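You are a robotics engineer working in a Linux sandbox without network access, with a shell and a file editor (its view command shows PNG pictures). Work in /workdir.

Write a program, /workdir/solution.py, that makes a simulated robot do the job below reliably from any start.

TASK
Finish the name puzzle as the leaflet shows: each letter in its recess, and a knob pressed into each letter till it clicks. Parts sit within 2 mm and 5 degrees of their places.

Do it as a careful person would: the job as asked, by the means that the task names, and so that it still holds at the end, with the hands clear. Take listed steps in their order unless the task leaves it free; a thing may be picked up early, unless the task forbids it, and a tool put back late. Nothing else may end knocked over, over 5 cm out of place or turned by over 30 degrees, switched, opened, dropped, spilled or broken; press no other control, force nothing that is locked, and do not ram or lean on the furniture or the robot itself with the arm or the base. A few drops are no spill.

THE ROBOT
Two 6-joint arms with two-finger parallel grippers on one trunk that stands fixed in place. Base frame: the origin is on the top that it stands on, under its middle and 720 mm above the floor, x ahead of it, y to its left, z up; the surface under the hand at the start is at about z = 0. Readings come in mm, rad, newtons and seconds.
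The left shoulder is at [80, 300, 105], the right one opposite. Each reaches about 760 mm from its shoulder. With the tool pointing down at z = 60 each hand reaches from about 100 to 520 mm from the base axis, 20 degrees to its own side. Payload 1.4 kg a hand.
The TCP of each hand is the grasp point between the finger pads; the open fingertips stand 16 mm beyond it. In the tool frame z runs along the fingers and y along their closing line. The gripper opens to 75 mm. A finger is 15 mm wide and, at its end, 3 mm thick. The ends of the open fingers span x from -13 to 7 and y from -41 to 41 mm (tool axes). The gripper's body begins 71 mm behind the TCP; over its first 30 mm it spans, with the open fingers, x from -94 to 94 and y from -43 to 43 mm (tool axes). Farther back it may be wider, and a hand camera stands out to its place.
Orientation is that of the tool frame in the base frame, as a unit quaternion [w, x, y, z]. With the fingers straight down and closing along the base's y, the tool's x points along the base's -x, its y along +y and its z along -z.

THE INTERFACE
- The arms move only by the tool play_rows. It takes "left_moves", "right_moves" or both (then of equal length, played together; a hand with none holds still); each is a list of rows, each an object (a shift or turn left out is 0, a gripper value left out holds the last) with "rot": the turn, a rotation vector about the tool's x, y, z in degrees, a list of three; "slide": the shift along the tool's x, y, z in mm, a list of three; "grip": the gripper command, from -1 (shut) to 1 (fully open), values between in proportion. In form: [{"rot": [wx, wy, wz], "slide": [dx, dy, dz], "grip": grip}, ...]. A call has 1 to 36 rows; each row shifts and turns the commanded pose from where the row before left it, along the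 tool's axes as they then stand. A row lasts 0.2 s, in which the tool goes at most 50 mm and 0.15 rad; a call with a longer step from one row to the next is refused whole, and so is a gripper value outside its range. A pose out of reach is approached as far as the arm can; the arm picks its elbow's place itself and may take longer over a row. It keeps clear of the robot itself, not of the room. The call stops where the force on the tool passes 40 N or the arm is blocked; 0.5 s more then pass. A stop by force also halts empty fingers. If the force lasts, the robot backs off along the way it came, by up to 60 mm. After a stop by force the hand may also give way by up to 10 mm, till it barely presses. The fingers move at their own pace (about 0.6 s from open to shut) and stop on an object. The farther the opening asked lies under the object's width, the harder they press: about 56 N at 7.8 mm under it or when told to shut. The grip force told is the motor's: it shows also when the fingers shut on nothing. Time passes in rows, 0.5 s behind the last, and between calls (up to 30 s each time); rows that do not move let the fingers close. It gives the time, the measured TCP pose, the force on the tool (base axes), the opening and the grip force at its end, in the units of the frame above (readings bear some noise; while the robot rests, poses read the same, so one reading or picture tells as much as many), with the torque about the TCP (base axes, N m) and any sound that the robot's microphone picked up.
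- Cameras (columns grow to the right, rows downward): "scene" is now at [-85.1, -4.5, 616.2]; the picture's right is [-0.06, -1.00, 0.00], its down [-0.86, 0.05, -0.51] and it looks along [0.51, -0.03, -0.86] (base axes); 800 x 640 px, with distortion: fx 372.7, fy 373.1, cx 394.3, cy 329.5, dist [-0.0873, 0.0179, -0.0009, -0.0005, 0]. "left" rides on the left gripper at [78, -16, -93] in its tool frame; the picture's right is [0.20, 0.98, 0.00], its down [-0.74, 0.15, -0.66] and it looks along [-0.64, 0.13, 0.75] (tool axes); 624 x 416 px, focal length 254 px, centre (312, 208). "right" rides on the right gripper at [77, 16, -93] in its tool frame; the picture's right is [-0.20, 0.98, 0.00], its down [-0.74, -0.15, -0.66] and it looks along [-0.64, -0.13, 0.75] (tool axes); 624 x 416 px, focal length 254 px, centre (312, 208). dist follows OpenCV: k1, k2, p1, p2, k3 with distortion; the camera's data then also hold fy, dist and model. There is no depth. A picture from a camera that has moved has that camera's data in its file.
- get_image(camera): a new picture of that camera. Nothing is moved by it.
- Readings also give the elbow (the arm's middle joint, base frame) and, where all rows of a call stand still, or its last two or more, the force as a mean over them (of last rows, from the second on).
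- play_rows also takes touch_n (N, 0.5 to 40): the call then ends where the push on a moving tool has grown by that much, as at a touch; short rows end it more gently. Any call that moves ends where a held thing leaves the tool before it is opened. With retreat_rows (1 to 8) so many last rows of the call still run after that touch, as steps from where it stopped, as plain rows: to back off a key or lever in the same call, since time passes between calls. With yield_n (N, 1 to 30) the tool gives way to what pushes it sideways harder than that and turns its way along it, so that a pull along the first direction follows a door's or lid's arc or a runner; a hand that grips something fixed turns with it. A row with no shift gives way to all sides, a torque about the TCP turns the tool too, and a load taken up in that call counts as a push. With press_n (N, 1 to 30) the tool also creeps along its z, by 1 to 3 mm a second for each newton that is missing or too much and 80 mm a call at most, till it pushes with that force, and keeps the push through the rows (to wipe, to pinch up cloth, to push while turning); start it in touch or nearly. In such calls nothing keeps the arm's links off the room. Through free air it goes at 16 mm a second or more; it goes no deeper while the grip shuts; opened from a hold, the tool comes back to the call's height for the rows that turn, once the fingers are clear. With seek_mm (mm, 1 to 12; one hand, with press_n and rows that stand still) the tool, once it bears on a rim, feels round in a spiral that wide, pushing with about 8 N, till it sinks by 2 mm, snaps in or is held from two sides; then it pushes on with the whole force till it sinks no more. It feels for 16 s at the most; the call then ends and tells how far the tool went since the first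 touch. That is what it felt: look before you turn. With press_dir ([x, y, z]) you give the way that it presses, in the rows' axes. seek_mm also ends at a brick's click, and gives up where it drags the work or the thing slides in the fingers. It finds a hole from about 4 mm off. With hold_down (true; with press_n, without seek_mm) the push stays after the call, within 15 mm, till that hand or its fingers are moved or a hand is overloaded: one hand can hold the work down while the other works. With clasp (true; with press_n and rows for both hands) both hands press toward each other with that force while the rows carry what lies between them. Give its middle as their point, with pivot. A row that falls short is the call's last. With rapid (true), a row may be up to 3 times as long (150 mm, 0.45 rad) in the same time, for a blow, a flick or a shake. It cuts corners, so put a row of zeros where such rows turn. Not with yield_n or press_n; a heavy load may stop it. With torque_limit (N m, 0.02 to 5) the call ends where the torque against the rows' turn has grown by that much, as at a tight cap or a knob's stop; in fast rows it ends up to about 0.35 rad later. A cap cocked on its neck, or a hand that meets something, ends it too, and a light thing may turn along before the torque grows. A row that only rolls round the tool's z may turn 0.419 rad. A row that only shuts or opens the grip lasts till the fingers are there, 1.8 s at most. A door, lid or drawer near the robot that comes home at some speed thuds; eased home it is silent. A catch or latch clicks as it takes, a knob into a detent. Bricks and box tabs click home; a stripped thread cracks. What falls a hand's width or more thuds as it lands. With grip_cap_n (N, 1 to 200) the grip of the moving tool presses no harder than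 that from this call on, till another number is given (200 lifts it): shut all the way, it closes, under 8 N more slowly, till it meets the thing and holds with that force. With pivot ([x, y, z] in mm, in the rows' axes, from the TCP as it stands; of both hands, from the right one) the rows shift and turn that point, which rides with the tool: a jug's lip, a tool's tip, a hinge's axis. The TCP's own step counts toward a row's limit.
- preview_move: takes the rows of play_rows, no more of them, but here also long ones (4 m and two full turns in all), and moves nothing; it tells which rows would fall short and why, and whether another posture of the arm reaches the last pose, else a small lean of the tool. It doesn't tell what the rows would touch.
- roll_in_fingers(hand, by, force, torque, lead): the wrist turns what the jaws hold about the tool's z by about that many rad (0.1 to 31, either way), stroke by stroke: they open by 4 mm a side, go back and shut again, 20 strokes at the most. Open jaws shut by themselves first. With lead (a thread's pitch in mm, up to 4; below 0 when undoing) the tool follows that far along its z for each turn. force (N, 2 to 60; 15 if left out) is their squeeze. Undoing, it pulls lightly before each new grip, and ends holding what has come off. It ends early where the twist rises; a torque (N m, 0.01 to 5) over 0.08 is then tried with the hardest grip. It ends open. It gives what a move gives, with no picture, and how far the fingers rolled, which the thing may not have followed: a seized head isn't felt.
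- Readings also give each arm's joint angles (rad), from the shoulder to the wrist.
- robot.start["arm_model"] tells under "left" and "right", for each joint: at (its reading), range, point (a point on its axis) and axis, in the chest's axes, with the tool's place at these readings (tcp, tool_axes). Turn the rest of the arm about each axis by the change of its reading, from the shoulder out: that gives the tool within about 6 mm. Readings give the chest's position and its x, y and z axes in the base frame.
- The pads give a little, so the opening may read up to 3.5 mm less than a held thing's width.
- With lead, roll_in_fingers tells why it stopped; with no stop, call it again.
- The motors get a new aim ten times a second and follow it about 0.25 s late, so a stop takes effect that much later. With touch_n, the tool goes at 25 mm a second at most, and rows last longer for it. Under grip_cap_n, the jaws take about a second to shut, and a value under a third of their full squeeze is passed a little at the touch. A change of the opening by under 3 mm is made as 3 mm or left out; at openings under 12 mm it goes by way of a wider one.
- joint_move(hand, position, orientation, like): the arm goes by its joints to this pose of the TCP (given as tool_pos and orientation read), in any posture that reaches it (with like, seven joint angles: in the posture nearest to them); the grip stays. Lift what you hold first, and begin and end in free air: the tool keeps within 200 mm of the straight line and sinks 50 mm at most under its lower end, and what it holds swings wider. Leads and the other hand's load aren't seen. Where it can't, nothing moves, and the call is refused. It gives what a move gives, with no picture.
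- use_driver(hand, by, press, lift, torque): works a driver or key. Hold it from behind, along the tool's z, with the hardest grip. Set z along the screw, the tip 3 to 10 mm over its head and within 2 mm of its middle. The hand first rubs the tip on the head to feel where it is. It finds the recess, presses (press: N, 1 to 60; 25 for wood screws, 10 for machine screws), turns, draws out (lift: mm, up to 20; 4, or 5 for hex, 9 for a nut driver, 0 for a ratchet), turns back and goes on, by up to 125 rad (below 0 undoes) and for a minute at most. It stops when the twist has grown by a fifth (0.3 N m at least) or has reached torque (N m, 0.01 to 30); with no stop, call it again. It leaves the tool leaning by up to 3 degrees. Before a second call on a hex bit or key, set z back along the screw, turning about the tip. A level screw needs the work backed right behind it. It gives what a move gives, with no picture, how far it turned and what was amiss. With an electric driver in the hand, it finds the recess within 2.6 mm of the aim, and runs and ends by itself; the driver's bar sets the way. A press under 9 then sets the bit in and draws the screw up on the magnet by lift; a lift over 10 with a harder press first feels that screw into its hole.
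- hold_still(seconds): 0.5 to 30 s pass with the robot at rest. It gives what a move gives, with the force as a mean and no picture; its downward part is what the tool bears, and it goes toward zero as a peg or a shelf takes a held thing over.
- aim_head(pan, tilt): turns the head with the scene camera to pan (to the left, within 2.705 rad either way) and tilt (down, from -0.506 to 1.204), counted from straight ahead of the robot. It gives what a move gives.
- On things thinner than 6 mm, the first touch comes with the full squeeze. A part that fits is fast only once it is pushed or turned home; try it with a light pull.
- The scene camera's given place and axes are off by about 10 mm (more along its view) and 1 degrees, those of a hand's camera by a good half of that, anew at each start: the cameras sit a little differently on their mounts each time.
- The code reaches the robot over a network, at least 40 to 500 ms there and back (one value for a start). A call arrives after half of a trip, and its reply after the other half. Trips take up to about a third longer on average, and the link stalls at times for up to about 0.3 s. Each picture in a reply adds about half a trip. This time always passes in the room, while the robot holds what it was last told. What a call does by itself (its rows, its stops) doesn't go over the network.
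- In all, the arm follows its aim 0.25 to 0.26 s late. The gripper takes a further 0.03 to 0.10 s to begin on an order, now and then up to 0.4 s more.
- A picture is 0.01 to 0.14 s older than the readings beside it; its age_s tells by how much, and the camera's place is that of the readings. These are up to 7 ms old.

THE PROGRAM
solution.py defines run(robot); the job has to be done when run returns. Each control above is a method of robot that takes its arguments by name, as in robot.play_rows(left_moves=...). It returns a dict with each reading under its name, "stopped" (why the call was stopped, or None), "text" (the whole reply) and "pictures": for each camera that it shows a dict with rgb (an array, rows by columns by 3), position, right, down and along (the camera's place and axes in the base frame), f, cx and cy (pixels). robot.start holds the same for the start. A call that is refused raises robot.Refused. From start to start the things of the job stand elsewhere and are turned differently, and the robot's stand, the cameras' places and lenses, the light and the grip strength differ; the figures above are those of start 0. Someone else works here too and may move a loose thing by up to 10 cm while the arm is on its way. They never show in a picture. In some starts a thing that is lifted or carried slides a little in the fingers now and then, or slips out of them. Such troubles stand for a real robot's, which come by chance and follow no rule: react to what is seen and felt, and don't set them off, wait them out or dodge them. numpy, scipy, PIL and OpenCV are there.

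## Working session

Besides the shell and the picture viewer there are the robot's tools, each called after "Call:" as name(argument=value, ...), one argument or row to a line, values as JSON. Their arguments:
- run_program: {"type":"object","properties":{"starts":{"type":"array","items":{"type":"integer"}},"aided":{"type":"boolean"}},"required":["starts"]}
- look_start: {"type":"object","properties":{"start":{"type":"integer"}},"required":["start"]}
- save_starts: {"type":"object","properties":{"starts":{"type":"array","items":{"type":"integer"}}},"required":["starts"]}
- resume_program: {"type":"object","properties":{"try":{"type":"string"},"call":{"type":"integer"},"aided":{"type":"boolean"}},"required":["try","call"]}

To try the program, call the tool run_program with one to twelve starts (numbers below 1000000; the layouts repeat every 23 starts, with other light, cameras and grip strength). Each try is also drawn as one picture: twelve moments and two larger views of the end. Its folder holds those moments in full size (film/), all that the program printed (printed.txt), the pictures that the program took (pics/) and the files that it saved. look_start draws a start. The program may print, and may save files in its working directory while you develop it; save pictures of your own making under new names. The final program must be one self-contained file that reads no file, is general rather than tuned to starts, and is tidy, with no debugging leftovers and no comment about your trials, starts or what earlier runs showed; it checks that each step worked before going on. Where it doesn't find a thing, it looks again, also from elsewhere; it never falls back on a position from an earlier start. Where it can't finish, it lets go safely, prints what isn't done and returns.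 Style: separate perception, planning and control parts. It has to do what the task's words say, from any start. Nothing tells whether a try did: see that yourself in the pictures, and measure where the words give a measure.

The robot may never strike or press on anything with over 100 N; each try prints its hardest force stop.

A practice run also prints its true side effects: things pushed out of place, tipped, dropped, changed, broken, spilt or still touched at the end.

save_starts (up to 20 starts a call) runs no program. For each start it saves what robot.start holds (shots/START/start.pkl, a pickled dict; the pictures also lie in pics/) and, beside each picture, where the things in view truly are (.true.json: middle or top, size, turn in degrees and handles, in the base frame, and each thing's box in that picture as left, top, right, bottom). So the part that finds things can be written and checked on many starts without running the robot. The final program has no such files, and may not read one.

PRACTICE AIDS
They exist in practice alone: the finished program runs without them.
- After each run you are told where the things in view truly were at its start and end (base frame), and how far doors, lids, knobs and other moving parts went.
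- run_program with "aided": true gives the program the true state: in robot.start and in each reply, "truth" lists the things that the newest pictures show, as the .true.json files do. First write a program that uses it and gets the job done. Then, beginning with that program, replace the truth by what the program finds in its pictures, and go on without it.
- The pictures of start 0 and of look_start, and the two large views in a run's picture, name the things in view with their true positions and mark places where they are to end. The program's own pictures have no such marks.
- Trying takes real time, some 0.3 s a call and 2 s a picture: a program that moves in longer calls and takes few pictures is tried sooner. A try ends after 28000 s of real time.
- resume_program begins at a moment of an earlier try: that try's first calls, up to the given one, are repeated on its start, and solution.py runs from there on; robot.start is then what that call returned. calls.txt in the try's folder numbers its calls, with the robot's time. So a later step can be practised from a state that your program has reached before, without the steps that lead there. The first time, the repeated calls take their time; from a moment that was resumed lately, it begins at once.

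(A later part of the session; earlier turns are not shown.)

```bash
                if abs(aims[0] - pan) < 0.2:
                    return overview, base
        raise Setback("the puzzle's base is not to be seen")

    def calibrate(self, arm, calibration):
        """Look at the base from several postures, to learn the camera's mount and the joints' errors."""
        shots, sightings = [], []
        for _ in range(3):
            for joints in calibration_views(arm, self.body.obstacles(), 7):
                try:
                    self.body.go(arm, joints, margin=28)
                    shots.append((arm.picture(), arm.readings, arm.trend, arm.tool))
                except Setback as setback:
                    print(f"A view is left out: {setback}.")
            mount = find_mount([shot[0] for shot in shots], arm.stated_mount, arm.opening) if shots else None
            sightings = [] if mount is None else [self.sight_base(arm, mount, *shot) for shot in shots]
            sightings = [sighting for sighting in sightings if sighting]
            if len(sightings) >= 5:
                break
        require(len(sightings) >= 2, f"the {arm.hand} arm could not be calibrated")
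        arm.camera_on_tool = mount
        arm.lens.hide_hand(mount, FULL_OPENING, 6)
        for sighting in sightings:
            calibration.add(arm.chain, *sighting)
        calibration.solve()
        self.workplace.base = calibration.base
        trace("calibrated", arm.hand, len(sightings), place(self.workplace.base), heading(self.workplace.base) / DEG, np.std(calibration.residuals(calibration.scaled)[63:]))  #DEV

    def sight_base(self, arm, mount, picture, readings, trend, tool):
        """What a picture of the base tells the calibration; or None."""
        view = View(picture, tool @ mount)
        view.hide_hand(mount, arm.opening)
        fit = find_base(view, self.workplace.base)
        trace("   base", fit.support, fit.count, D(invert(self.workplace.base) @ fit.pose))  #DEV
        if fit.support < 0.7 or fit.count < 50:
            return None
        tool_on_base = invert(fit.pose) @ tool
        return readings, trend, tool_on_base, trust_moved(fit.information, tool_on_base)

    def note_letters(self, view, near, radius):
        for letter in self.workplace.letters.values():
            fit = None if letter.seated else find_letter(view, letter.name, self.workplace, near, radius)
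            if fit and (fit.support * fit.count > letter.clarity or fit.support > 0.8 and length(place(fit.pose) - letter.middle) > 25):
                letter.pose, letter.clarity = fit.pose, fit.support * fit.count
                trace("   letter", letter.name, place(fit.pose), heading(fit.pose) / DEG, fit.pose[2, :2] / DEG, fit.support, fit.count)  #DEV

    def note_knobs(self, view, near, radius):
        for knob in find_knobs(view, self.workplace, near, radius, self.knobs_on_base):
            known = [other for other in self.workplace.knobs if length(other.middle - knob.middle) < 18]
            if all(knob.clarity > other.clarity for other in known):
                self.workplace.knobs = [other for other in self.workplace.knobs if other not in known] + [knob]
            trace("   knob", knob.clarity, knob.middle, knob.pose[:3, 2], len(known)); LOG[-1].setdefault("knobs", []).append(knob.pose)  #DEV

    def look_from(self, arm, joints):
        arm.grip(FULL_OPENING)
        self.body.go(arm, joints, margin=20)
        return arm.look()

    def search(self, near, margin):
        """Look over the board and a margin round it, from a place on, till all the parts are known."""
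        if self.workplace.is_all_known():
            return
        views = survey_views(self.body.arms, survey_cells(self.workplace, margin), self.body.obstacles())
        arm = None
        while views and not self.workplace.is_all_known():
            nearest = np.argmin([length(middle - near) + 250 * (other is not arm) for other, _, middle in views])
            arm, joints, near = views.pop(nearest)
            try:
                view = self.look_from(arm, joints)
            except Setback as setback:
                print(f"A view is left out: {setback}.")
                continue
            self.note_letters(view, at_height(view.eye, 0), 270)
            self.note_knobs(view, at_height(view.eye, 0), 270)
        trace("searched", len(views), [letter.name for letter in self.workplace.letters.values() if letter.pose is not None], [(round(float(k.clarity), 2), k.middle.round()) for k in self.workplace.knobs])  #DEV

    def look_at(self, part, arms):
        viewpoint = close_view(arms, part, self.body.obstacles())
        if viewpoint is None:
            self.workplace.forget(part)
            raise Setback(f"no camera gets near the {part.name}")
        return self.look_from(*viewpoint)

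    def inspect_letter(self, letter):
        """Find out from near by where a letter is now, and whether that is its recess."""
        if letter.pose is None:
            self.search(place(self.workplace.base), 140)
            require(letter.pose is not None, f"the {letter.name} is not to be found")
        near = letter.middle
        view = self.look_at(letter, self.body.nearest_arms(near))
        view.hide_knobs(self.workplace)
        if length(near - place(seat_pose(self.workplace.base, letter.name))) < 15:
            if self.confirm_seat(view, letter, 2.5):
                return
        self.workplace.forget(letter)
        self.note_letters(view, near, 150)
        self.note_knobs(view, near, 90)
        if letter.pose is None or length(letter.middle - near) > 40:
            self.search(near, 60)
            raise Setback(f"the {letter.name} is no longer where it was")

    def confirm_seat(self, view, letter, tolerance):
        letter.seated = height_in_recess(view, letter.name, self.workplace.base) < tolerance
        if letter.seated:
            letter.pose = seat_pose(self.workplace.base, letter.name)
        return letter.seated

    def inspect_knob(self, knob):
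        """The knob as it is now seen from near by."""
        view = self.look_at(knob, self.body.nearest_arms(knob.middle))
        self.workplace.forget(knob)
        self.note_knobs(view, knob.middle, 150)
        found = [other for other in self.workplace.knobs if length(other.middle - knob.middle) < 30]
        if not found:
            self.search(knob.middle, 60)
            raise Setback("a knob is no longer where it was")
        return min(found, key=lambda other: length(other.middle - knob.middle))

    def review(self):
        """Look over the seated letters once more; those that aren't seen in place count as loose again."""
        doubtful = [letter for letter in self.workplace.letters.values() if letter.seated]
        while doubtful:
            letter = doubtful[0]
            view = self.look_at(letter, self.body.nearest_arms(letter.middle))
            for other in doubtful: trace("   standing", other.name, find_standing_knob(view, sharp_edges(view), other.mouth).clarity)  #DEV
            view.hide_knobs(self.workplace)
            self.confirm_seat(view, letter, 3.0)
            doubtful = [other for other in doubtful[1:] if height_in_recess(view, other.name, self.workplace.base) > 2]


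# ======================================================================================
# The job: handling the parts
# ======================================================================================


class Job:
    """Works through the leaflet's steps; each is checked, and begun anew after a setback."""
    TRIES = 10

    def __init__(self, robot):
        self.body = Body(robot)
        self.scout = Scout(self.body)
        self.tries = Counter()
        self.setbacks = 0

    @property
    def workplace(self):
        return self.body.workplace

    def run(self):
        try:
            self.scout.get_bearings()
            checkpoint(self)  #DEV
            self.work()
        except Setback as setback:
            print(f"The work can't go on: {setback}.")
        self.stand_back()

    def work(self):
        for _ in range(2):
            while steps := self.open_steps():
                self.try_step(*steps[0])
                checkpoint(self)  #DEV
            self.scout.review()
            if not self.open_steps():
                break

    def open_steps(self):
        """The steps that can still be tried, in the leaflet's order."""
        letters = self.workplace.letters.values()
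        steps = [(self.do_letter, letter) for letter in letters if not letter.seated]
        steps += [(self.do_knob, letter) for letter in letters if letter.seated and not letter.has_knob]
        return [step for step in steps if self.tries[step[0].__name__, step[1].name] < self.TRIES]

    def try_step(self, step, letter):
        self.tries[step.__name__, letter.name] += 1
        trace("=====", step.__name__, letter.name, max(arm.reply["time_s"] for arm in self.body.arms))  #DEV
        try:
            step(letter)
            self.setbacks = 0
        except Setback as setback:
            print(f"Setback at the {letter.name}: {setback}.")
            trace("SETBACK", setback)  #DEV
            self.setbacks += 1
            self.free_hands()

    def free_hands(self):
        """After a setback: lay down what a hand still holds, and get the fingers clear."""
        for arm in self.body.arms:
            try:
                if arm.part is not None:
                    arm.grip(0, FIRM_GRIP)
                if arm.part is not None and arm.opening > 6:
                    arm.rise(np.clip(75 - arm.tool[2, 3], 0, LOW_HOVER))
                    self.lay_down(arm, plan_laying(arm, self.body.obstacles()))
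            except Setback as setback:
                print(f"Setback while laying a part down: {setback}.")
            try:
                if arm.part is not None:
                    self.note_fall(arm)
                    arm.let_go(5)
                if arm.tool[2, 3] < 65:
                    arm.rise(LOW_HOVER)
            except Setback as setback:
                print(f"Setback while freeing the {arm.hand} hand: {setback}.")

    def note_fall(self, arm):
        """A part that has left the fingers is taken to lie under them, till it is seen again."""
        part = arm.part
        part.pose, part.clarity = arm.tool @ arm.held, min(part.clarity, 0.6)
        part.pose = raised(part.pose, self.workplace.floor(part.middle) + HEAD_RADIUS - part.middle[2])
        self.scout.knobs_on_base |= part.name == "knob" and self.workplace.floor(part.middle, 25) > BOARD_TOP

    def stand_back(self):
        """Take the hands clear, and tell what is not done."""
        if self.workplace is None:
            print("Not done: the whole puzzle.")
            return
        self.free_hands()
        for arm in self.body.arms:
            try:
                self.body.park(arm)
            except Setback as setback:
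                print(f"The {arm.hand} arm stays where it is: {setback}.")
        letters = self.workplace.letters.values()
        undone = [f"the {letter.name} is not in its recess" for letter in letters if not letter.seated]
        undone += [f"the {letter.name} has no knob" for letter in letters if not letter.has_knob]
        print(f"Not done: {'; '.join(undone)}." if undone else "The puzzle is finished.")

    # ---- what is done with letters and knobs alike

    def choose(self, moves):
        """The best move; after setbacks, chance has a say, so that other ways get tried."""
        return min(moves, key=lambda move: move.cost + RANDOM.uniform(0, 1.5 * self.setbacks))

    def shut_on(self, arm, part, width):
        """Shut the fingers on a part that lies between them."""
        arm.grip(0, FIRM_GRIP)
        trace("   grip", arm.opening, width)  #DEV
        if not -5 < arm.opening - width < 4:
            arm.let_go(6)
            raise Setback(f"the fingers did not get hold of the {part.name}")
        arm.part, arm.held = part, invert(arm.tool) @ part.pose

    def check_hold(self, arm):
        """See how a part sits in the fingers now; the view is given back for further use."""
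        require(arm.opening > 6, f"the {arm.part.name} has slipped out")
        if isinstance(arm.part, Knob):
            view = arm.look(margin=1)
            held = find_held_knob(view, arm.tool, arm.held)
        else:
            view = arm.look()
            held = find_held_letter(view, arm.part.name, arm.tool, arm.held)
        require(held is not None, f"the {arm.part.name} is not seen well in the fingers")
        arm.held, arm.part.pose = held, arm.tool @ held
        if arm.part.name == "knob": trace("   held knob", place(held), swing_of(held) / DEG, held[1, 2] / DEG, arm.opening); LOG[-1]["knobs"] = [arm.part.pose]  #DEV
        else: LOG[-1]["letter"] = (arm.part.name, arm.part.pose)  #DEV
        view.hide_solid(carry(arm.part.pose, arm.part.shell))
        return view

    def lay_down(self, arm, tool):
        """Lay a held part on the board, and let it go there."""
        require(tool is not None, f"there is no free spot for the {arm.part.name}")
        self.body.hover(arm, tool, HOVER)
        arm.slide(raised(tool, 12))
        left = arm.lower(raised(tool, -4), place(arm.held), 2.5, 3.0, 4)
        trace("   laid", left - 4, place(tool))  #DEV
        require(left < 10, f"something lies where the {arm.part.name} was to go")
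        arm.part.pose = arm.tool @ arm.held
        arm.let_go(4)
        arm.rise(HOVER)

    def push_aside(self, part, pick_cost):
        """Push a part with the shut fingers to where it can be taken."""
        plan = plan_push(part, self.body.arms, self.body.obstacles(part), pick_cost)
        require(plan, f"the {part.name} can neither be taken nor pushed")
        arm, start, end = plan
        trace("   push", arm.hand, carry(start, FINGER_END * Z), carry(end, FINGER_END * Z), start[:3, 2])  #DEV
        arm.grip(0, FIRM_GRIP)
        self.body.hover(arm, start, LOW_HOVER)
        require(arm.lower(start, FINGER_END * Z, 2.0, 3.0) < 4, "something is in the way of the fingers")
        way = place(end) - place(start)
        arm.guide([*between(start, end, np.linspace(0, 1, int(length(way) / 4) + 2)), end], FINGER_END * Z)
        part.pose = shift(way - 7 * unit(way)) @ part.pose
        arm.slide(shift(-3 * unit(way)) @ arm.tool)
        arm.rise(LOW_HOVER)

    # ---- letters

    def do_letter(self, letter):
        self.scout.inspect_letter(letter)
        if letter.seated:
            return
        moves = plan_letter(letter, self.body.arms, self.body.obstacles(letter))
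        if not moves:
            self.push_aside(letter, letter_pick_cost)
            return
        move = self.choose(moves)
        trace("   move", move.arm.hand, move.final, move.cost, move.grasp.width, move.grasp.gap, np.arcsin(move.grasp.tool[2, 0]) / DEG)  #DEV
        self.take_letter(move.arm, letter, move.grasp)
        if move.final:
            self.seat_letter(move.arm, letter, move.goal)
        else:
            self.lay_down(move.arm, move.goal @ invert(move.arm.held))

    def take_letter(self, arm, letter, grasp):
        arm.grip(grasp.width + 2 * grasp.gap)
        self.body.hover(arm, letter.pose @ grasp.tool, HOVER)
        fit = fit_letter(arm.look(), letter.name, letter.pose, (8, 5, 3, 2, 2), trust((4, 4, 1.5), (0.02, 0.02, 0.05)))
        trace("   hover", D(invert(letter.pose) @ fit.pose), fit.support, fit.count); LOG[-1]["letter"] = (letter.name, fit.pose)  #DEV
        require(fit.support > 0.5 and fit.count >= 25, f"the {letter.name} is not seen under the hand")
        letter.pose = fit.pose
        goal = letter.pose @ grasp.tool
        arm.slide(raised(goal, 13))
        require(arm.lower(goal, FINGER_END * Z, 1.2, 3.0) < 3.5, "something is in the way of the fingers")
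        offset = place(invert(arm.tool) @ goal) * [1, 0, 1]
        self.shut_on(arm, letter, grasp.width)
        arm.held = shift(offset) @ invert(grasp.tool)
        arm.rise(HOVER)
        self.check_hold(arm)

    def aim_at_recess(self, arm, seat, base):
        """The tool pose that seats the held letter, and the base's pose, as a new view has them."""
        view = self.check_hold(arm)
        for part in self.workplace.parts:
            view.hide_solid(carry(part.pose, part.shell))
        empty = [name for name, letter in self.workplace.letters.items() if not letter.seated]
        fit = fit_base(view, base, empty, (4, 3, 2, 2), trust(1.2, 0.004))
        trace("   base", D(invert(base) @ fit.pose), fit.support, fit.count)  #DEV
        base = fit.pose if fit.support > 0.5 else base
        goal = base @ invert(self.workplace.base) @ seat @ invert(arm.held)
        require(self.body.obstacles().room_of_arm(arm.chain, arm.chain.joints_for(goal), arm.opening) > 1,
                f"the {arm.part.name} has slid too far in the fingers")
        return goal, base

    def seat_letter(self, arm, letter, seat):
        self.body.hover(arm, seat @ invert(arm.held), HOVER + 10)
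        goal, base = self.aim_at_recess(arm, seat, self.workplace.base)
        arm.slide(raised(goal, 16))
        for attempt in range(5):
            arm.lower(raised(goal, 8), place(arm.held), 1.0, 2.0)
            goal, base = self.aim_at_recess(arm, seat, base)
            goal = shift(at_height(RANDOM.normal(0, 0.5, 2), 0) * (attempt > 1)) @ goal
            left = arm.lower(raised(goal, -1), place(arm.held), 0.6, 1.0, RECESS_DEPTH + 1) - 1
            trace("   left", left)  #DEV
            if left < 2.2 or attempt == 4:
                break
            arm.slide(raised(goal, 11))
        require(left < RECESS_DEPTH + 2, f"something lies in the way of the {letter.name}")
        letter.pose = seat
        arm.let_go(3)
        arm.rise(HOVER)
        require(self.scout.confirm_seat(arm.look(), letter, 2.5), f"the {letter.name} is not seen lying in its recess")

    # ---- knobs

    def do_knob(self, letter):
        if not self.workplace.knobs:
            self.scout.knobs_on_base |= self.setbacks > 1
            self.scout.search(letter.middle, 140)
            require(self.workplace.knobs, "no further knob is to be found")
        knob = self.scout.inspect_knob(min(self.workplace.knobs, key=lambda knob: self.trouble_with(knob, letter)))
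        moves = plan_knob(knob, letter.mouth, self.body.arms, self.body.obstacles(knob), 8)
        if not moves or (self.setbacks % 3 == 2 and min(move.cost for move in moves) > 6):
            self.push_aside(knob, knob_pick_cost)
            return
        move = self.choose(moves)
        trace("   move", move.arm.hand, move.final, move.cost, move.grasp.gap, swing_of(invert(move.grasp.tool)) / DEG, (knob.pose @ move.grasp.tool)[2, :2] / DEG, place(invert(move.grasp.tool)))  #DEV
        self.take_knob(move.arm, knob, move.grasp)
        if move.final:
            self.swing_knob(move.arm)
            self.insert_knob(move.arm, letter)
        else:
            self.lay_down(move.arm, plan_laying(move.arm, self.body.obstacles()))

    def trouble_with(self, knob, letter):
        """How awkward a knob is for a letter; those behind the base go first, while no knobs stand in the way."""
        moves = plan_knob(knob, letter.mouth, self.body.arms, self.body.obstacles(knob), 1)
        u, v, _ = carry(invert(self.workplace.base), knob.middle)
        return (min([move.cost for move in moves], default=16) + 60 * max(0.55 - knob.clarity, 0)
                - 12 * (abs(u) < 200 and v > 0) + RANDOM.uniform(0, 2 * self.setbacks))

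    def take_knob(self, arm, knob, grasp):
        opening = grasp.width + 2 * grasp.gap
        arm.grip(opening)
        self.body.hover(arm, knob.pose @ grasp.tool, LOW_HOVER + 2.5)
        view = arm.look(margin=1)
        seen = find_knob_again(view, knob.pose)
        trace("   hover", seen is not None and D(invert(knob.pose) @ seen)); LOG[-1]["knobs"] = [knob.pose if seen is None else seen]  #DEV
        require(seen is not None, "the knob is not seen under the hand")
        knob.pose = seen
        goal = knob.pose @ grasp.tool
        tips = carry(goal, fingertips(opening))
        beyond = 5.0 * ((tips[:, 2] - self.workplace.floor(tips, 1.5)).min() < 1.5)
        left = arm.lower(raised(goal, -beyond), FINGER_END * Z, 1.2, 3.0, beyond + 8) - beyond
        trace("   touch", left, beyond)  #DEV
        require(left < 5, "something is in the way of the fingers")
        if beyond:  # the fingers have felt the floor, and with it how far off the knob is
            sight = view.eye - place(knob.pose)
            knob.pose = shift(sight / sight[2] * left) @ knob.pose
        self.shut_on(arm, knob, grasp.width)
        arm.held = shift(place(arm.held) * [1, 0, 1]) @ turn(Y, swing_of(arm.held))
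        trace("   expected", place(arm.held), swing_of(arm.held) / DEG)  #DEV
        arm.rise(LOW_HOVER + 2.5)
        self.check_hold(arm)

    def swing_knob(self, arm):
        """Swing the held knob into line with the fingers."""
        for _ in range(5):
            if is_in_line(arm.held):
                return
            _, face, lean = plan_pivot(arm, arm.held, self.body.obstacles())
            require(face is not None, "there is no place to swing the knob")
            trace("   pivot", place(invert(self.workplace.base) @ face), lean / DEG)  #DEV
            back = -face[:3, 0]
            self.body.hover(arm, shift(5 * back) @ pivot_path(face, arm.held, lean, np.zeros(1))[0], 14)
            self.check_hold(arm)
            path = pivot_path(face, arm.held, lean, np.linspace(0, 1, 11))
            run_up = shift(np.outer([5, 2], back)) @ path[0]
            arm.lower(run_up[0], carry(arm.held, KNOB_TIP * Z), 1.5, 4.0)
            arm.grip(0, LIGHT_GRIP)
            arm.guide([*run_up, *path, path[-1], path[-1]], place(arm.held))
            arm.grip(0, FIRM_GRIP)
            arm.held = shift(place(arm.held)) @ turn(Y, GOOD_SWING)
            arm.slide(shift(5 * back) @ arm.tool)
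            arm.rise(HOVER)
            self.check_hold(arm)
        require(is_in_line(arm.held), "the knob does not swing into line")

    def aim_at_hole(self, arm, letter, goal, touching=False):
        """A goal pose, shifted so that it has the knob's tip at the hole's mouth as a new view shows them; and that tip."""
        view = self.check_hold(arm)
        view.hide_knobs(self.workplace)
        fit = fit_letter(view, letter.name, letter.pose, (5, 3, 2, 2), trust((2, 2, 0.7), (0.005, 0.005, 0.03)), with_foot=False)
        trace("   letter", D(invert(letter.pose) @ fit.pose), fit.support, fit.count); LOG[-1]["letter"] = (letter.name, fit.pose)  #DEV
        if fit.support < 0.5 or fit.count < 20:
            letter.seated = False
            raise Setback(f"the {letter.name} is not seen under the knob")
        mouth = place(replace(letter, pose=fit.pose).mouth)
        if touching:  # the tip is then as far from the camera as the letter's top
            tip = carry(arm.part.pose, KNOB_TIP * Z)
            arm.held = invert(arm.tool) @ shift(view.on_plane(view.pixels(tip), mouth[2]) - tip) @ arm.part.pose
            trace("   touching", tip - mouth, view.on_plane(view.pixels(tip), mouth[2]) - mouth)  #DEV
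        tip = carry(arm.held, KNOB_TIP * Z)
        return shift(mouth - carry(goal, tip)) @ goal, tip

    def insert_knob(self, arm, letter):
        cost, goal = plan_insertion(arm, arm.held, letter.mouth, self.body.obstacles())
        require(np.isfinite(cost), "the knob can't be brought to its hole as it is held")
        swing = swing_of(arm.held)
        self.body.hover(arm, goal, HOVER)
        goal, tip = self.aim_at_hole(arm, letter, goal)
        snaps = arm.snaps
        for attempt in range(7):
            require(abs(swing_of(arm.held) - swing) < 8 * DEG, "the knob has swung in the fingers")
            arm.slide(raised(goal, 8))
            arm.lower(raised(goal, 4), tip, 1.0, 2.0)
            goal, tip = self.aim_at_hole(arm, letter, goal)
            goal = shift(at_height(RANDOM.normal(0, 0.6, 2), 0) * (attempt > 1)) @ goal
            left = arm.lower(raised(goal, -PEG_LENGTH), tip, 0.6, 1.0, PEG_LENGTH)
            trace("   left", left)  #DEV
            if left < PEG_LENGTH - 3:
                break
            goal, tip = self.aim_at_hole(arm, letter, goal, touching=True)
        require(left < PEG_LENGTH - 3, "the peg does not find its hole")
        arm.press(tip, 30, snaps)
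        self.workplace.forget(arm.part)
        letter.has_knob = True
        arm.let_go(6)
        arm.rise(HOVER)
        view = arm.look(); trace("   snaps", arm.snaps - snaps, "standing", find_standing_knob(view, sharp_edges(view), letter.mouth).clarity)  #DEV
        require(arm.snaps > snaps, "no snap")


def run(robot):
    job = Job(Counted(robot))  #DEV
    try: return job.run()  #DEV
    finally: trace_save(base=job.workplace and job.workplace.base)  #DEV
    Job(robot).run()
E
python - <<'E'
p='/workdir/dev/src/45_knobs.py'; s=open(p).read()
s=s.replace("def find_held_knob",'''def find_knob_again(view, expected):
    """The pose of a knob that is still within some mm of where it was, at the same height; or None."""
    field = sharp_edges(view)
    slide = match_knob(view, field, expected[None], 5)[2]
    ends = view.on_plane(view.pixels(place(expected)) + np.array([0 * slide, slide]), expected[2, 3])
    prior = trust_moved(trust((3, 3, 0.3), (0.03, 0.03, 0.1)), shift(-place(expected)) @ expected) + trust(100, (1, 1, 0.01))
    fit = fit_knob(view, shift(ends[1] - ends[0]) @ expected, (3, 2, 2), prior)
    agreement = knob_agreement(view, field, fit.pose)[1]
    trace("      again", agreement.mean(), len(agreement), fit.support)  #DEV
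    return fit.pose if len(agreement) >= 20 and agreement.mean() > 0.36 else None


def find_held_knob''')
open(p,'w').write(s)
p='/workdir/dev/src/95_dev.py'; s=open(p).read()
s=s.replace('''p = pickle.Pickler(open(f"ck{job.robot.n}.pkl", "wb")); p.persistent_id = lambda o: "robot" if o is job.robot else None; p.dump(job); trace("checkpoint", job.robot.n)''','''r = job.body.robot; p = pickle.Pickler(open(f"ck{r.n}.pkl", "wb")); p.persistent_id = lambda o: "robot" if o is r else None; p.dump(job); trace("checkpoint", r.n)''')
open(p,'w').write(s)
E
dev/build.sh; python -m pyflakes solution.py 2>/dev/null | head
```

```text
2410 solution.py
```

```bash
cd /workdir && ls dev/src runs | head -60 && wc -l dev/src/*.py && cat dev/build.sh && cat dev/src/80_job.py
```

```text
dev/src:
10_geometry.py
20_models.py
30_perception.py
40_parts.py
45_knobs.py
50_planning.py
55_moves.py
70_control.py
80_job.py
95_dev.py

runs:
002_start1
004_start0
005_start11
006_start11
007_start24
008_start24
009_start24
010_start0
010_start12
011_start11
011_start14
011_start15
011_start19
011_start21
011_start3
011_start6
011_start9
012_start10
013_start10
014_start10
015_start10
016_start0
017_start0
018_start0
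019_start0
020_start0
   137 dev/src/10_geometry.py
   296 dev/src/20_models.py
   366 dev/src/30_perception.py
   112 dev/src/40_parts.py
   190 dev/src/45_knobs.py
   213 dev/src/50_planning.py
   286 dev/src/55_moves.py
   268 dev/src/70_control.py
   518 dev/src/80_job.py
    24 dev/src/95_dev.py
  2410 total
#!/bin/bash
# build.sh [extra file]   -> solution.py with dev hooks ;  build.sh final -> without
cd /workdir
if [ "$1" = final ]; then cat dev/src/[1-8]*.py | grep -v '#DEV$' > solution.py
else cat dev/src/*.py > dev/lib.py; cat dev/lib.py $1 > solution.py; fi
python -m py_compile solution.py && wc -l solution.py
# ======================================================================================
# The job: looking about
# ======================================================================================


class Scout:
    """Moves the cameras about, and keeps what is known of the work place up to date."""

    def __init__(self, body):
        self.body = body
        self.knobs_on_base = False  # whether a knob may have come to lie on the base

    @property
    def workplace(self):
        return self.body.workplace

    def get_bearings(self):
        """Find the base, calibrate both arms on it, and look for the parts."""
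        for arm in self.body.arms:
            arm.travel([arm.joints, parking_joints(arm.hand)])
        overview, rough = self.find_base()
        self.body.workplace = Workplace(rough)
        self.workplace.clutter = find_clutter(overview, self.workplace)
        calibration = Calibration([arm.chain for arm in self.body.arms], rough)
        for arm in self.body.nearest_arms(place(rough)):
            self.calibrate(arm, calibration)
        overview.move_to(scene_correction(overview, self.workplace.base, rough) @ overview.pose)
        self.note_letters(overview, place(rough), 540)
        self.search(self.body.nearest_arms(place(rough))[1].tool[:3, 3], 60)

    def find_base(self):
        """A wide view with the base near its middle, and the base's rough pose."""
        aims = [0.1, -0.3, 0.5, 0.3, -0.1]
        for _ in range(len(aims)):
            pan = aims.pop(0)
            overview = self.body.overview(pan)
            base = find_base_roughly(overview)
            if base is not None:
                aims.insert(0, np.arctan2(base[1, 3], base[0, 3] + 100))
                if abs(aims[0] - pan) < 0.2:
                    return overview, base
        raise Setback("the puzzle's base is not to be seen")

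    def calibrate(self, arm, calibration):
        """Look at the base from several postures, to learn the camera's mount and the joints' errors."""
        shots, sightings = [], []
        for _ in range(3):
            for joints in calibration_views(arm, self.body.obstacles(), 7):
                try:
                    self.body.go(arm, joints, margin=28)
                    shots.append((arm.picture(), arm.readings, arm.trend, arm.tool))
                except Setback as setback:
                    print(f"A view is left out: {setback}.")
            mount = find_mount([shot[0] for shot in shots], arm.stated_mount, arm.opening) if shots else None
            sightings = [] if mount is None else [self.sight_base(arm, mount, *shot) for shot in shots]
            sightings = [sighting for sighting in sightings if sighting]
            if len(sightings) >= 5:
                break
        require(len(sightings) >= 2, f"the {arm.hand} arm could not be calibrated")
        arm.camera_on_tool = mount
        arm.lens.hide_hand(mount, FULL_OPENING, 6)
        for sighting in sightings:
            calibration.add(arm.chain, *sighting)
        calibration.solve()
        self.workplace.base = calibration.base
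        trace("calibrated", arm.hand, len(sightings), place(self.workplace.base), heading(self.workplace.base) / DEG, np.std(calibration.residuals(calibration.scaled)[63:]))  #DEV

    def sight_base(self, arm, mount, picture, readings, trend, tool):
        """What a picture of the base tells the calibration; or None."""
        view = View(picture, tool @ mount)
        view.hide_hand(mount, arm.opening)
        fit = find_base(view, self.workplace.base)
        trace("   base", fit.support, fit.count, D(invert(self.workplace.base) @ fit.pose))  #DEV
        if fit.support < 0.7 or fit.count < 50:
            return None
        tool_on_base = invert(fit.pose) @ tool
        return readings, trend, tool_on_base, trust_moved(fit.information, tool_on_base)

    def note_letters(self, view, near, radius):
        for letter in self.workplace.letters.values():
            fit = None if letter.seated else find_letter(view, letter.name, self.workplace, near, radius)
            if fit and (fit.support * fit.count > letter.clarity or fit.support > 0.8 and length(place(fit.pose) - letter.middle) > 25):
                letter.pose, letter.clarity = fit.pose, fit.support * fit.count
                trace("   letter", letter.name, place(fit.pose), heading(fit.pose) / DEG, fit.pose[2, :2] / DEG, fit.support, fit.count)  #DEV

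    def note_knobs(self, view, near, radius):
        for knob in find_knobs(view, self.workplace, near, radius, self.knobs_on_base):
            known = [other for other in self.workplace.knobs if length(other.middle - knob.middle) < 18]
            if all(knob.clarity > other.clarity for other in known):
                self.workplace.knobs = [other for other in self.workplace.knobs if other not in known] + [knob]
            trace("   knob", knob.clarity, knob.middle, knob.pose[:3, 2], len(known)); LOG[-1].setdefault("knobs", []).append(knob.pose)  #DEV

    def look_from(self, arm, joints):
        arm.grip(FULL_OPENING)
        self.body.go(arm, joints, margin=20)
        return arm.look()

    def search(self, near, margin):
        """Look over the board and a margin round it, from a place on, till all the parts are known."""
        if self.workplace.is_all_known():
            return
        views = survey_views(self.body.arms, survey_cells(self.workplace, margin), self.body.obstacles())
        arm = None
        while views and not self.workplace.is_all_known():
            nearest = np.argmin([length(middle - near) + 250 * (other is not arm) for other, _, middle in views])
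            arm, joints, near = views.pop(nearest)
            try:
                view = self.look_from(arm, joints)
            except Setback as setback:
                print(f"A view is left out: {setback}.")
                continue
            self.note_letters(view, at_height(view.eye, 0), 270)
            self.note_knobs(view, at_height(view.eye, 0), 270)
        trace("searched", len(views), [letter.name for letter in self.workplace.letters.values() if letter.pose is not None], [(round(float(k.clarity), 2), k.middle.round()) for k in self.workplace.knobs])  #DEV

    def look_at(self, part, arms):
        viewpoint = close_view(arms, part, self.body.obstacles())
        if viewpoint is None:
            self.workplace.forget(part)
            raise Setback(f"no camera gets near the {part.name}")
        return self.look_from(*viewpoint)

    def inspect_letter(self, letter):
        """Find out from near by where a letter is now, and whether that is its recess."""
        if letter.pose is None:
            self.search(place(self.workplace.base), 140)
            require(letter.pose is not None, f"the {letter.name} is not to be found")
        near = letter.middle
        view = self.look_at(letter, self.body.nearest_arms(near))
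        view.hide_knobs(self.workplace)
        if length(near - place(seat_pose(self.workplace.base, letter.name))) < 15:
            if self.confirm_seat(view, letter, 2.5):
                return
        self.workplace.forget(letter)
        self.note_letters(view, near, 150)
        self.note_knobs(view, near, 90)
        if letter.pose is None or length(letter.middle - near) > 40:
            self.search(near, 60)
            raise Setback(f"the {letter.name} is no longer where it was")

    def confirm_seat(self, view, letter, tolerance):
        letter.seated = height_in_recess(view, letter.name, self.workplace.base) < tolerance
        if letter.seated:
            letter.pose = seat_pose(self.workplace.base, letter.name)
        return letter.seated

    def inspect_knob(self, knob):
        """The knob as it is now seen from near by."""
        view = self.look_at(knob, self.body.nearest_arms(knob.middle))
        self.workplace.forget(knob)
        self.note_knobs(view, knob.middle, 150)
        found = [other for other in self.workplace.knobs if length(other.middle - knob.middle) < 30]
        if not found:
            self.search(knob.middle, 60)
            raise Setback("a knob is no longer where it was")
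        return min(found, key=lambda other: length(other.middle - knob.middle))

    def review(self):
        """Look over the seated letters once more; those that aren't seen in place count as loose again."""
        doubtful = [letter for letter in self.workplace.letters.values() if letter.seated]
        while doubtful:
            letter = doubtful[0]
            view = self.look_at(letter, self.body.nearest_arms(letter.middle))
            for other in doubtful: trace("   standing", other.name, find_standing_knob(view, sharp_edges(view), other.mouth).clarity)  #DEV
            view.hide_knobs(self.workplace)
            self.confirm_seat(view, letter, 3.0)
            doubtful = [other for other in doubtful[1:] if height_in_recess(view, other.name, self.workplace.base) > 2]


# ======================================================================================
# The job: handling the parts
# ======================================================================================


class Job:
    """Works through the leaflet's steps; each is checked, and begun anew after a setback."""
    TRIES = 10

    def __init__(self, robot):
        self.body = Body(robot)
        self.scout = Scout(self.body)
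        self.tries = Counter()
        self.setbacks = 0

    @property
    def workplace(self):
        return self.body.workplace

    def run(self):
        try:
            self.scout.get_bearings()
            checkpoint(self)  #DEV
            self.work()
        except Setback as setback:
            print(f"The work can't go on: {setback}.")
        self.stand_back()

    def work(self):
        for _ in range(2):
            while steps := self.open_steps():
                self.try_step(*steps[0])
                checkpoint(self)  #DEV
            self.scout.review()
            if not self.open_steps():
                break

    def open_steps(self):
        """The steps that can still be tried, in the leaflet's order."""
        letters = self.workplace.letters.values()
        steps = [(self.do_letter, letter) for letter in letters if not letter.seated]
        steps += [(self.do_knob, letter) for letter in letters if letter.seated and not letter.has_knob]
        return [step for step in steps if self.tries[step[0].__name__, step[1].name] < self.TRIES]

    def try_step(self, step, letter):
        self.tries[step.__name__, letter.name] += 1
        trace("=====", step.__name__, letter.name, max(arm.reply["time_s"] for arm in self.body.arms))  #DEV
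        try:
            step(letter)
            self.setbacks = 0
        except Setback as setback:
            print(f"Setback at the {letter.name}: {setback}.")
            trace("SETBACK", setback)  #DEV
            self.setbacks += 1
            self.free_hands()

    def free_hands(self):
        """After a setback: lay down what a hand still holds, and get the fingers clear."""
        for arm in self.body.arms:
            try:
                if arm.part is not None:
                    arm.grip(0, FIRM_GRIP)
                if arm.part is not None and arm.opening > 6:
                    arm.rise(np.clip(75 - arm.tool[2, 3], 0, LOW_HOVER))
                    self.lay_down(arm, plan_laying(arm, self.body.obstacles()))
            except Setback as setback:
                print(f"Setback while laying a part down: {setback}.")
            try:
                if arm.part is not None:
                    self.note_fall(arm)
                    arm.let_go(5)
                if arm.tool[2, 3] < 65:
                    arm.rise(LOW_HOVER)
            except Setback as setback:
                print(f"Setback while freeing the {arm.hand} hand: {setback}.")

    def note_fall(self, arm):
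        """A part that has left the fingers is taken to lie under them, till it is seen again."""
        part = arm.part
        part.pose, part.clarity = arm.tool @ arm.held, min(part.clarity, 0.6)
        part.pose = raised(part.pose, self.workplace.floor(part.middle) + HEAD_RADIUS - part.middle[2])
        self.scout.knobs_on_base |= part.name == "knob" and self.workplace.floor(part.middle, 25) > BOARD_TOP

    def stand_back(self):
        """Take the hands clear, and tell what is not done."""
        if self.workplace is None:
            print("Not done: the whole puzzle.")
            return
        self.free_hands()
        for arm in self.body.arms:
            try:
                self.body.park(arm)
            except Setback as setback:
                print(f"The {arm.hand} arm stays where it is: {setback}.")
        letters = self.workplace.letters.values()
        undone = [f"the {letter.name} is not in its recess" for letter in letters if not letter.seated]
        undone += [f"the {letter.name} has no knob" for letter in letters if not letter.has_knob]
        print(f"Not done: {'; '.join(undone)}." if undone else "The puzzle is finished.")

    # ---- what is done with letters and knobs alike

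    def choose(self, moves):
        """The best move; after setbacks, chance has a say, so that other ways get tried."""
        return min(moves, key=lambda move: move.cost + RANDOM.uniform(0, 1.5 * self.setbacks))

    def shut_on(self, arm, part, width):
        """Shut the fingers on a part that lies between them."""
        arm.grip(0, FIRM_GRIP)
        trace("   grip", arm.opening, width)  #DEV
        if not -5 < arm.opening - width < 4:
            arm.let_go(6)
            raise Setback(f"the fingers did not get hold of the {part.name}")
        arm.part, arm.held = part, invert(arm.tool) @ part.pose

    def check_hold(self, arm):
        """See how a part sits in the fingers now; the view is given back for further use."""
        require(arm.opening > 6, f"the {arm.part.name} has slipped out")
        if isinstance(arm.part, Knob):
            view = arm.look(margin=1)
            held = find_held_knob(view, arm.tool, arm.held)
        else:
            view = arm.look()
            held = find_held_letter(view, arm.part.name, arm.tool, arm.held)
        require(held is not None, f"the {arm.part.name} is not seen well in the fingers")
        arm.held, arm.part.pose = held, arm.tool @ held
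        if arm.part.name == "knob": trace("   held knob", place(held), swing_of(held) / DEG, held[1, 2] / DEG, arm.opening); LOG[-1]["knobs"] = [arm.part.pose]  #DEV
        else: LOG[-1]["letter"] = (arm.part.name, arm.part.pose)  #DEV
        view.hide_solid(carry(arm.part.pose, arm.part.shell))
        return view

    def lay_down(self, arm, tool):
        """Lay a held part on the board, and let it go there."""
        require(tool is not None, f"there is no free spot for the {arm.part.name}")
        self.body.hover(arm, tool, HOVER)
        arm.slide(raised(tool, 12))
        left = arm.lower(raised(tool, -4), place(arm.held), 2.5, 3.0, 4)
        trace("   laid", left - 4, place(tool))  #DEV
        require(left < 10, f"something lies where the {arm.part.name} was to go")
        arm.part.pose = arm.tool @ arm.held
        arm.let_go(4)
        arm.rise(HOVER)

    def push_aside(self, part, pick_cost):
        """Push a part with the shut fingers to where it can be taken."""
        plan = plan_push(part, self.body.arms, self.body.obstacles(part), pick_cost)
        require(plan, f"the {part.name} can neither be taken nor pushed")
        arm, start, end = plan
        trace("   push", arm.hand, carry(start, FINGER_END * Z), carry(end, FINGER_END * Z), start[:3, 2])  #DEV
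        arm.grip(0, FIRM_GRIP)
        self.body.hover(arm, start, LOW_HOVER)
        require(arm.lower(start, FINGER_END * Z, 2.0, 3.0) < 4, "something is in the way of the fingers")
        way = place(end) - place(start)
        arm.guide([*between(start, end, np.linspace(0, 1, int(length(way) / 4) + 2)), end], FINGER_END * Z)
        part.pose = shift(way - 7 * unit(way)) @ part.pose
        arm.slide(shift(-3 * unit(way)) @ arm.tool)
        arm.rise(LOW_HOVER)

    # ---- letters

    def do_letter(self, letter):
        self.scout.inspect_letter(letter)
        if letter.seated:
            return
        moves = plan_letter(letter, self.body.arms, self.body.obstacles(letter))
        if not moves:
            self.push_aside(letter, letter_pick_cost)
            return
        move = self.choose(moves)
        trace("   move", move.arm.hand, move.final, move.cost, move.grasp.width, move.grasp.gap, np.arcsin(move.grasp.tool[2, 0]) / DEG)  #DEV
        self.take_letter(move.arm, letter, move.grasp)
        if move.final:
            self.seat_letter(move.arm, letter, move.goal)
        else:
            self.lay_down(move.arm, move.goal @ invert(move.arm.held))

    def take_letter(self, arm, letter, grasp):
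        arm.grip(grasp.width + 2 * grasp.gap)
        self.body.hover(arm, letter.pose @ grasp.tool, HOVER)
        fit = fit_letter(arm.look(), letter.name, letter.pose, (8, 5, 3, 2, 2), trust((4, 4, 1.5), (0.02, 0.02, 0.05)))
        trace("   hover", D(invert(letter.pose) @ fit.pose), fit.support, fit.count); LOG[-1]["letter"] = (letter.name, fit.pose)  #DEV
        require(fit.support > 0.5 and fit.count >= 25, f"the {letter.name} is not seen under the hand")
        letter.pose = fit.pose
        goal = letter.pose @ grasp.tool
        arm.slide(raised(goal, 13))
        require(arm.lower(goal, FINGER_END * Z, 1.2, 3.0) < 3.5, "something is in the way of the fingers")
        offset = place(invert(arm.tool) @ goal) * [1, 0, 1]
        self.shut_on(arm, letter, grasp.width)
        arm.held = shift(offset) @ invert(grasp.tool)
        arm.rise(HOVER)
        self.check_hold(arm)

    def aim_at_recess(self, arm, seat, base):
        """The tool pose that seats the held letter, and the base's pose, as a new view has them."""
        view = self.check_hold(arm)
        for part in self.workplace.parts:
            view.hide_solid(carry(part.pose, part.shell))
        empty = [name for name, letter in self.workplace.letters.items() if not letter.seated]
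        fit = fit_base(view, base, empty, (4, 3, 2, 2), trust(1.2, 0.004))
        trace("   base", D(invert(base) @ fit.pose), fit.support, fit.count)  #DEV
        base = fit.pose if fit.support > 0.5 else base
        goal = base @ invert(self.workplace.base) @ seat @ invert(arm.held)
        require(self.body.obstacles().room_of_arm(arm.chain, arm.chain.joints_for(goal), arm.opening) > 1,
                f"the {arm.part.name} has slid too far in the fingers")
        return goal, base

    def seat_letter(self, arm, letter, seat):
        self.body.hover(arm, seat @ invert(arm.held), HOVER + 10)
        goal, base = self.aim_at_recess(arm, seat, self.workplace.base)
        arm.slide(raised(goal, 16))
        for attempt in range(5):
            arm.lower(raised(goal, 8), place(arm.held), 1.0, 2.0)
            goal, base = self.aim_at_recess(arm, seat, base)
            goal = shift(at_height(RANDOM.normal(0, 0.5, 2), 0) * (attempt > 1)) @ goal
            left = arm.lower(raised(goal, -1), place(arm.held), 0.6, 1.0, RECESS_DEPTH + 1) - 1
            trace("   left", left)  #DEV
            if left < 2.2 or attempt == 4:
                break
            arm.slide(raised(goal, 11))
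        require(left < RECESS_DEPTH + 2, f"something lies in the way of the {letter.name}")
        letter.pose = seat
        arm.let_go(3)
        arm.rise(HOVER)
        require(self.scout.confirm_seat(arm.look(), letter, 2.5), f"the {letter.name} is not seen lying in its recess")

    # ---- knobs

    def do_knob(self, letter):
        if not self.workplace.knobs:
            self.scout.knobs_on_base |= self.setbacks > 1
            self.scout.search(letter.middle, 140)
            require(self.workplace.knobs, "no further knob is to be found")
        knob = self.scout.inspect_knob(min(self.workplace.knobs, key=lambda knob: self.trouble_with(knob, letter)))
        moves = plan_knob(knob, letter.mouth, self.body.arms, self.body.obstacles(knob), 8)
        if not moves or (self.setbacks % 3 == 2 and min(move.cost for move in moves) > 6):
            self.push_aside(knob, knob_pick_cost)
            return
        move = self.choose(moves)
        trace("   move", move.arm.hand, move.final, move.cost, move.grasp.gap, swing_of(invert(move.grasp.tool)) / DEG, (knob.pose @ move.grasp.tool)[2, :2] / DEG, place(invert(move.grasp.tool)))  #DEV
        self.take_knob(move.arm, knob, move.grasp)
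        if move.final:
            self.swing_knob(move.arm)
            self.insert_knob(move.arm, letter)
        else:
            self.lay_down(move.arm, plan_laying(move.arm, self.body.obstacles()))

    def trouble_with(self, knob, letter):
        """How awkward a knob is for a letter; those behind the base go first, while no knobs stand in the way."""
        moves = plan_knob(knob, letter.mouth, self.body.arms, self.body.obstacles(knob), 1)
        u, v, _ = carry(invert(self.workplace.base), knob.middle)
        return (min([move.cost for move in moves], default=16) + 60 * max(0.55 - knob.clarity, 0)
                - 12 * (abs(u) < 200 and v > 0) + RANDOM.uniform(0, 2 * self.setbacks))

    def take_knob(self, arm, knob, grasp):
        opening = grasp.width + 2 * grasp.gap
        arm.grip(opening)
        self.body.hover(arm, knob.pose @ grasp.tool, LOW_HOVER + 2.5)
        view = arm.look(margin=1)
        seen = find_knob_again(view, knob.pose)
        trace("   hover", seen is not None and D(invert(knob.pose) @ seen)); LOG[-1]["knobs"] = [knob.pose if seen is None else seen]  #DEV
        require(seen is not None, "the knob is not seen under the hand")
        knob.pose = seen
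        goal = knob.pose @ grasp.tool
        tips = carry(goal, fingertips(opening))
        beyond = 5.0 * ((tips[:, 2] - self.workplace.floor(tips, 1.5)).min() < 1.5)
        left = arm.lower(raised(goal, -beyond), FINGER_END * Z, 1.2, 3.0, beyond + 8) - beyond
        trace("   touch", left, beyond)  #DEV
        require(left < 5, "something is in the way of the fingers")
        if beyond:  # the fingers have felt the floor, and with it how far off the knob is
            sight = view.eye - place(knob.pose)
            knob.pose = shift(sight / sight[2] * left) @ knob.pose
        self.shut_on(arm, knob, grasp.width)
        arm.held = shift(place(arm.held) * [1, 0, 1]) @ turn(Y, swing_of(arm.held))
        trace("   expected", place(arm.held), swing_of(arm.held) / DEG)  #DEV
        arm.rise(LOW_HOVER + 2.5)
        self.check_hold(arm)

    def swing_knob(self, arm):
        """Swing the held knob into line with the fingers."""
        for _ in range(5):
            if is_in_line(arm.held):
                return
            _, face, lean = plan_pivot(arm, arm.held, self.body.obstacles())
            require(face is not None, "there is no place to swing the knob")
            trace("   pivot", place(invert(self.workplace.base) @ face), lean / DEG)  #DEV
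            back = -face[:3, 0]
            self.body.hover(arm, shift(5 * back) @ pivot_path(face, arm.held, lean, np.zeros(1))[0], 14)
            self.check_hold(arm)
            path = pivot_path(face, arm.held, lean, np.linspace(0, 1, 11))
            run_up = shift(np.outer([5, 2], back)) @ path[0]
            arm.lower(run_up[0], carry(arm.held, KNOB_TIP * Z), 1.5, 4.0)
            arm.grip(0, LIGHT_GRIP)
            arm.guide([*run_up, *path, path[-1], path[-1]], place(arm.held))
            arm.grip(0, FIRM_GRIP)
            arm.held = shift(place(arm.held)) @ turn(Y, GOOD_SWING)
            arm.slide(shift(5 * back) @ arm.tool)
            arm.rise(HOVER)
            self.check_hold(arm)
        require(is_in_line(arm.held), "the knob does not swing into line")

    def aim_at_hole(self, arm, letter, goal, touching=False):
        """A goal pose, shifted so that it has the knob's tip at the hole's mouth as a new view shows them; and that tip."""
        view = self.check_hold(arm)
        view.hide_knobs(self.workplace)
        fit = fit_letter(view, letter.name, letter.pose, (5, 3, 2, 2), trust((2, 2, 0.7), (0.005, 0.005, 0.03)), with_foot=False)
        trace("   letter", D(invert(letter.pose) @ fit.pose), fit.support, fit.count); LOG[-1]["letter"] = (letter.name, fit.pose)  #DEV
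        if fit.support < 0.5 or fit.count < 20:
            letter.seated = False
            raise Setback(f"the {letter.name} is not seen under the knob")
        mouth = place(replace(letter, pose=fit.pose).mouth)
        if touching:  # the tip is then as far from the camera as the letter's top
            tip = carry(arm.part.pose, KNOB_TIP * Z)
            arm.held = invert(arm.tool) @ shift(view.on_plane(view.pixels(tip), mouth[2]) - tip) @ arm.part.pose
            trace("   touching", tip - mouth, view.on_plane(view.pixels(tip), mouth[2]) - mouth)  #DEV
        tip = carry(arm.held, KNOB_TIP * Z)
        return shift(mouth - carry(goal, tip)) @ goal, tip

    def insert_knob(self, arm, letter):
        cost, goal = plan_insertion(arm, arm.held, letter.mouth, self.body.obstacles())
        require(np.isfinite(cost), "the knob can't be brought to its hole as it is held")
        swing = swing_of(arm.held)
        self.body.hover(arm, goal, HOVER)
        goal, tip = self.aim_at_hole(arm, letter, goal)
        snaps = arm.snaps
        for attempt in range(7):
            require(abs(swing_of(arm.held) - swing) < 8 * DEG, "the knob has swung in the fingers")
            arm.slide(raised(goal, 8))
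            arm.lower(raised(goal, 4), tip, 1.0, 2.0)
            goal, tip = self.aim_at_hole(arm, letter, goal)
            goal = shift(at_height(RANDOM.normal(0, 0.6, 2), 0) * (attempt > 1)) @ goal
            left = arm.lower(raised(goal, -PEG_LENGTH), tip, 0.6, 1.0, PEG_LENGTH)
            trace("   left", left)  #DEV
            if left < PEG_LENGTH - 3:
                break
            goal, tip = self.aim_at_hole(arm, letter, goal, touching=True)
        require(left < PEG_LENGTH - 3, "the peg does not find its hole")
        arm.press(tip, 30, snaps)
        self.workplace.forget(arm.part)
        letter.has_knob = True
        arm.let_go(6)
        arm.rise(HOVER)
        view = arm.look(); trace("   snaps", arm.snaps - snaps, "standing", find_standing_knob(view, sharp_edges(view), letter.mouth).clarity)  #DEV
        require(arm.snaps > snaps, "no snap")


def run(robot):
    job = Job(Counted(robot))  #DEV
    try: return job.run()  #DEV
    finally: trace_save(base=job.workplace and job.workplace.base)  #DEV
    Job(robot).run()
```

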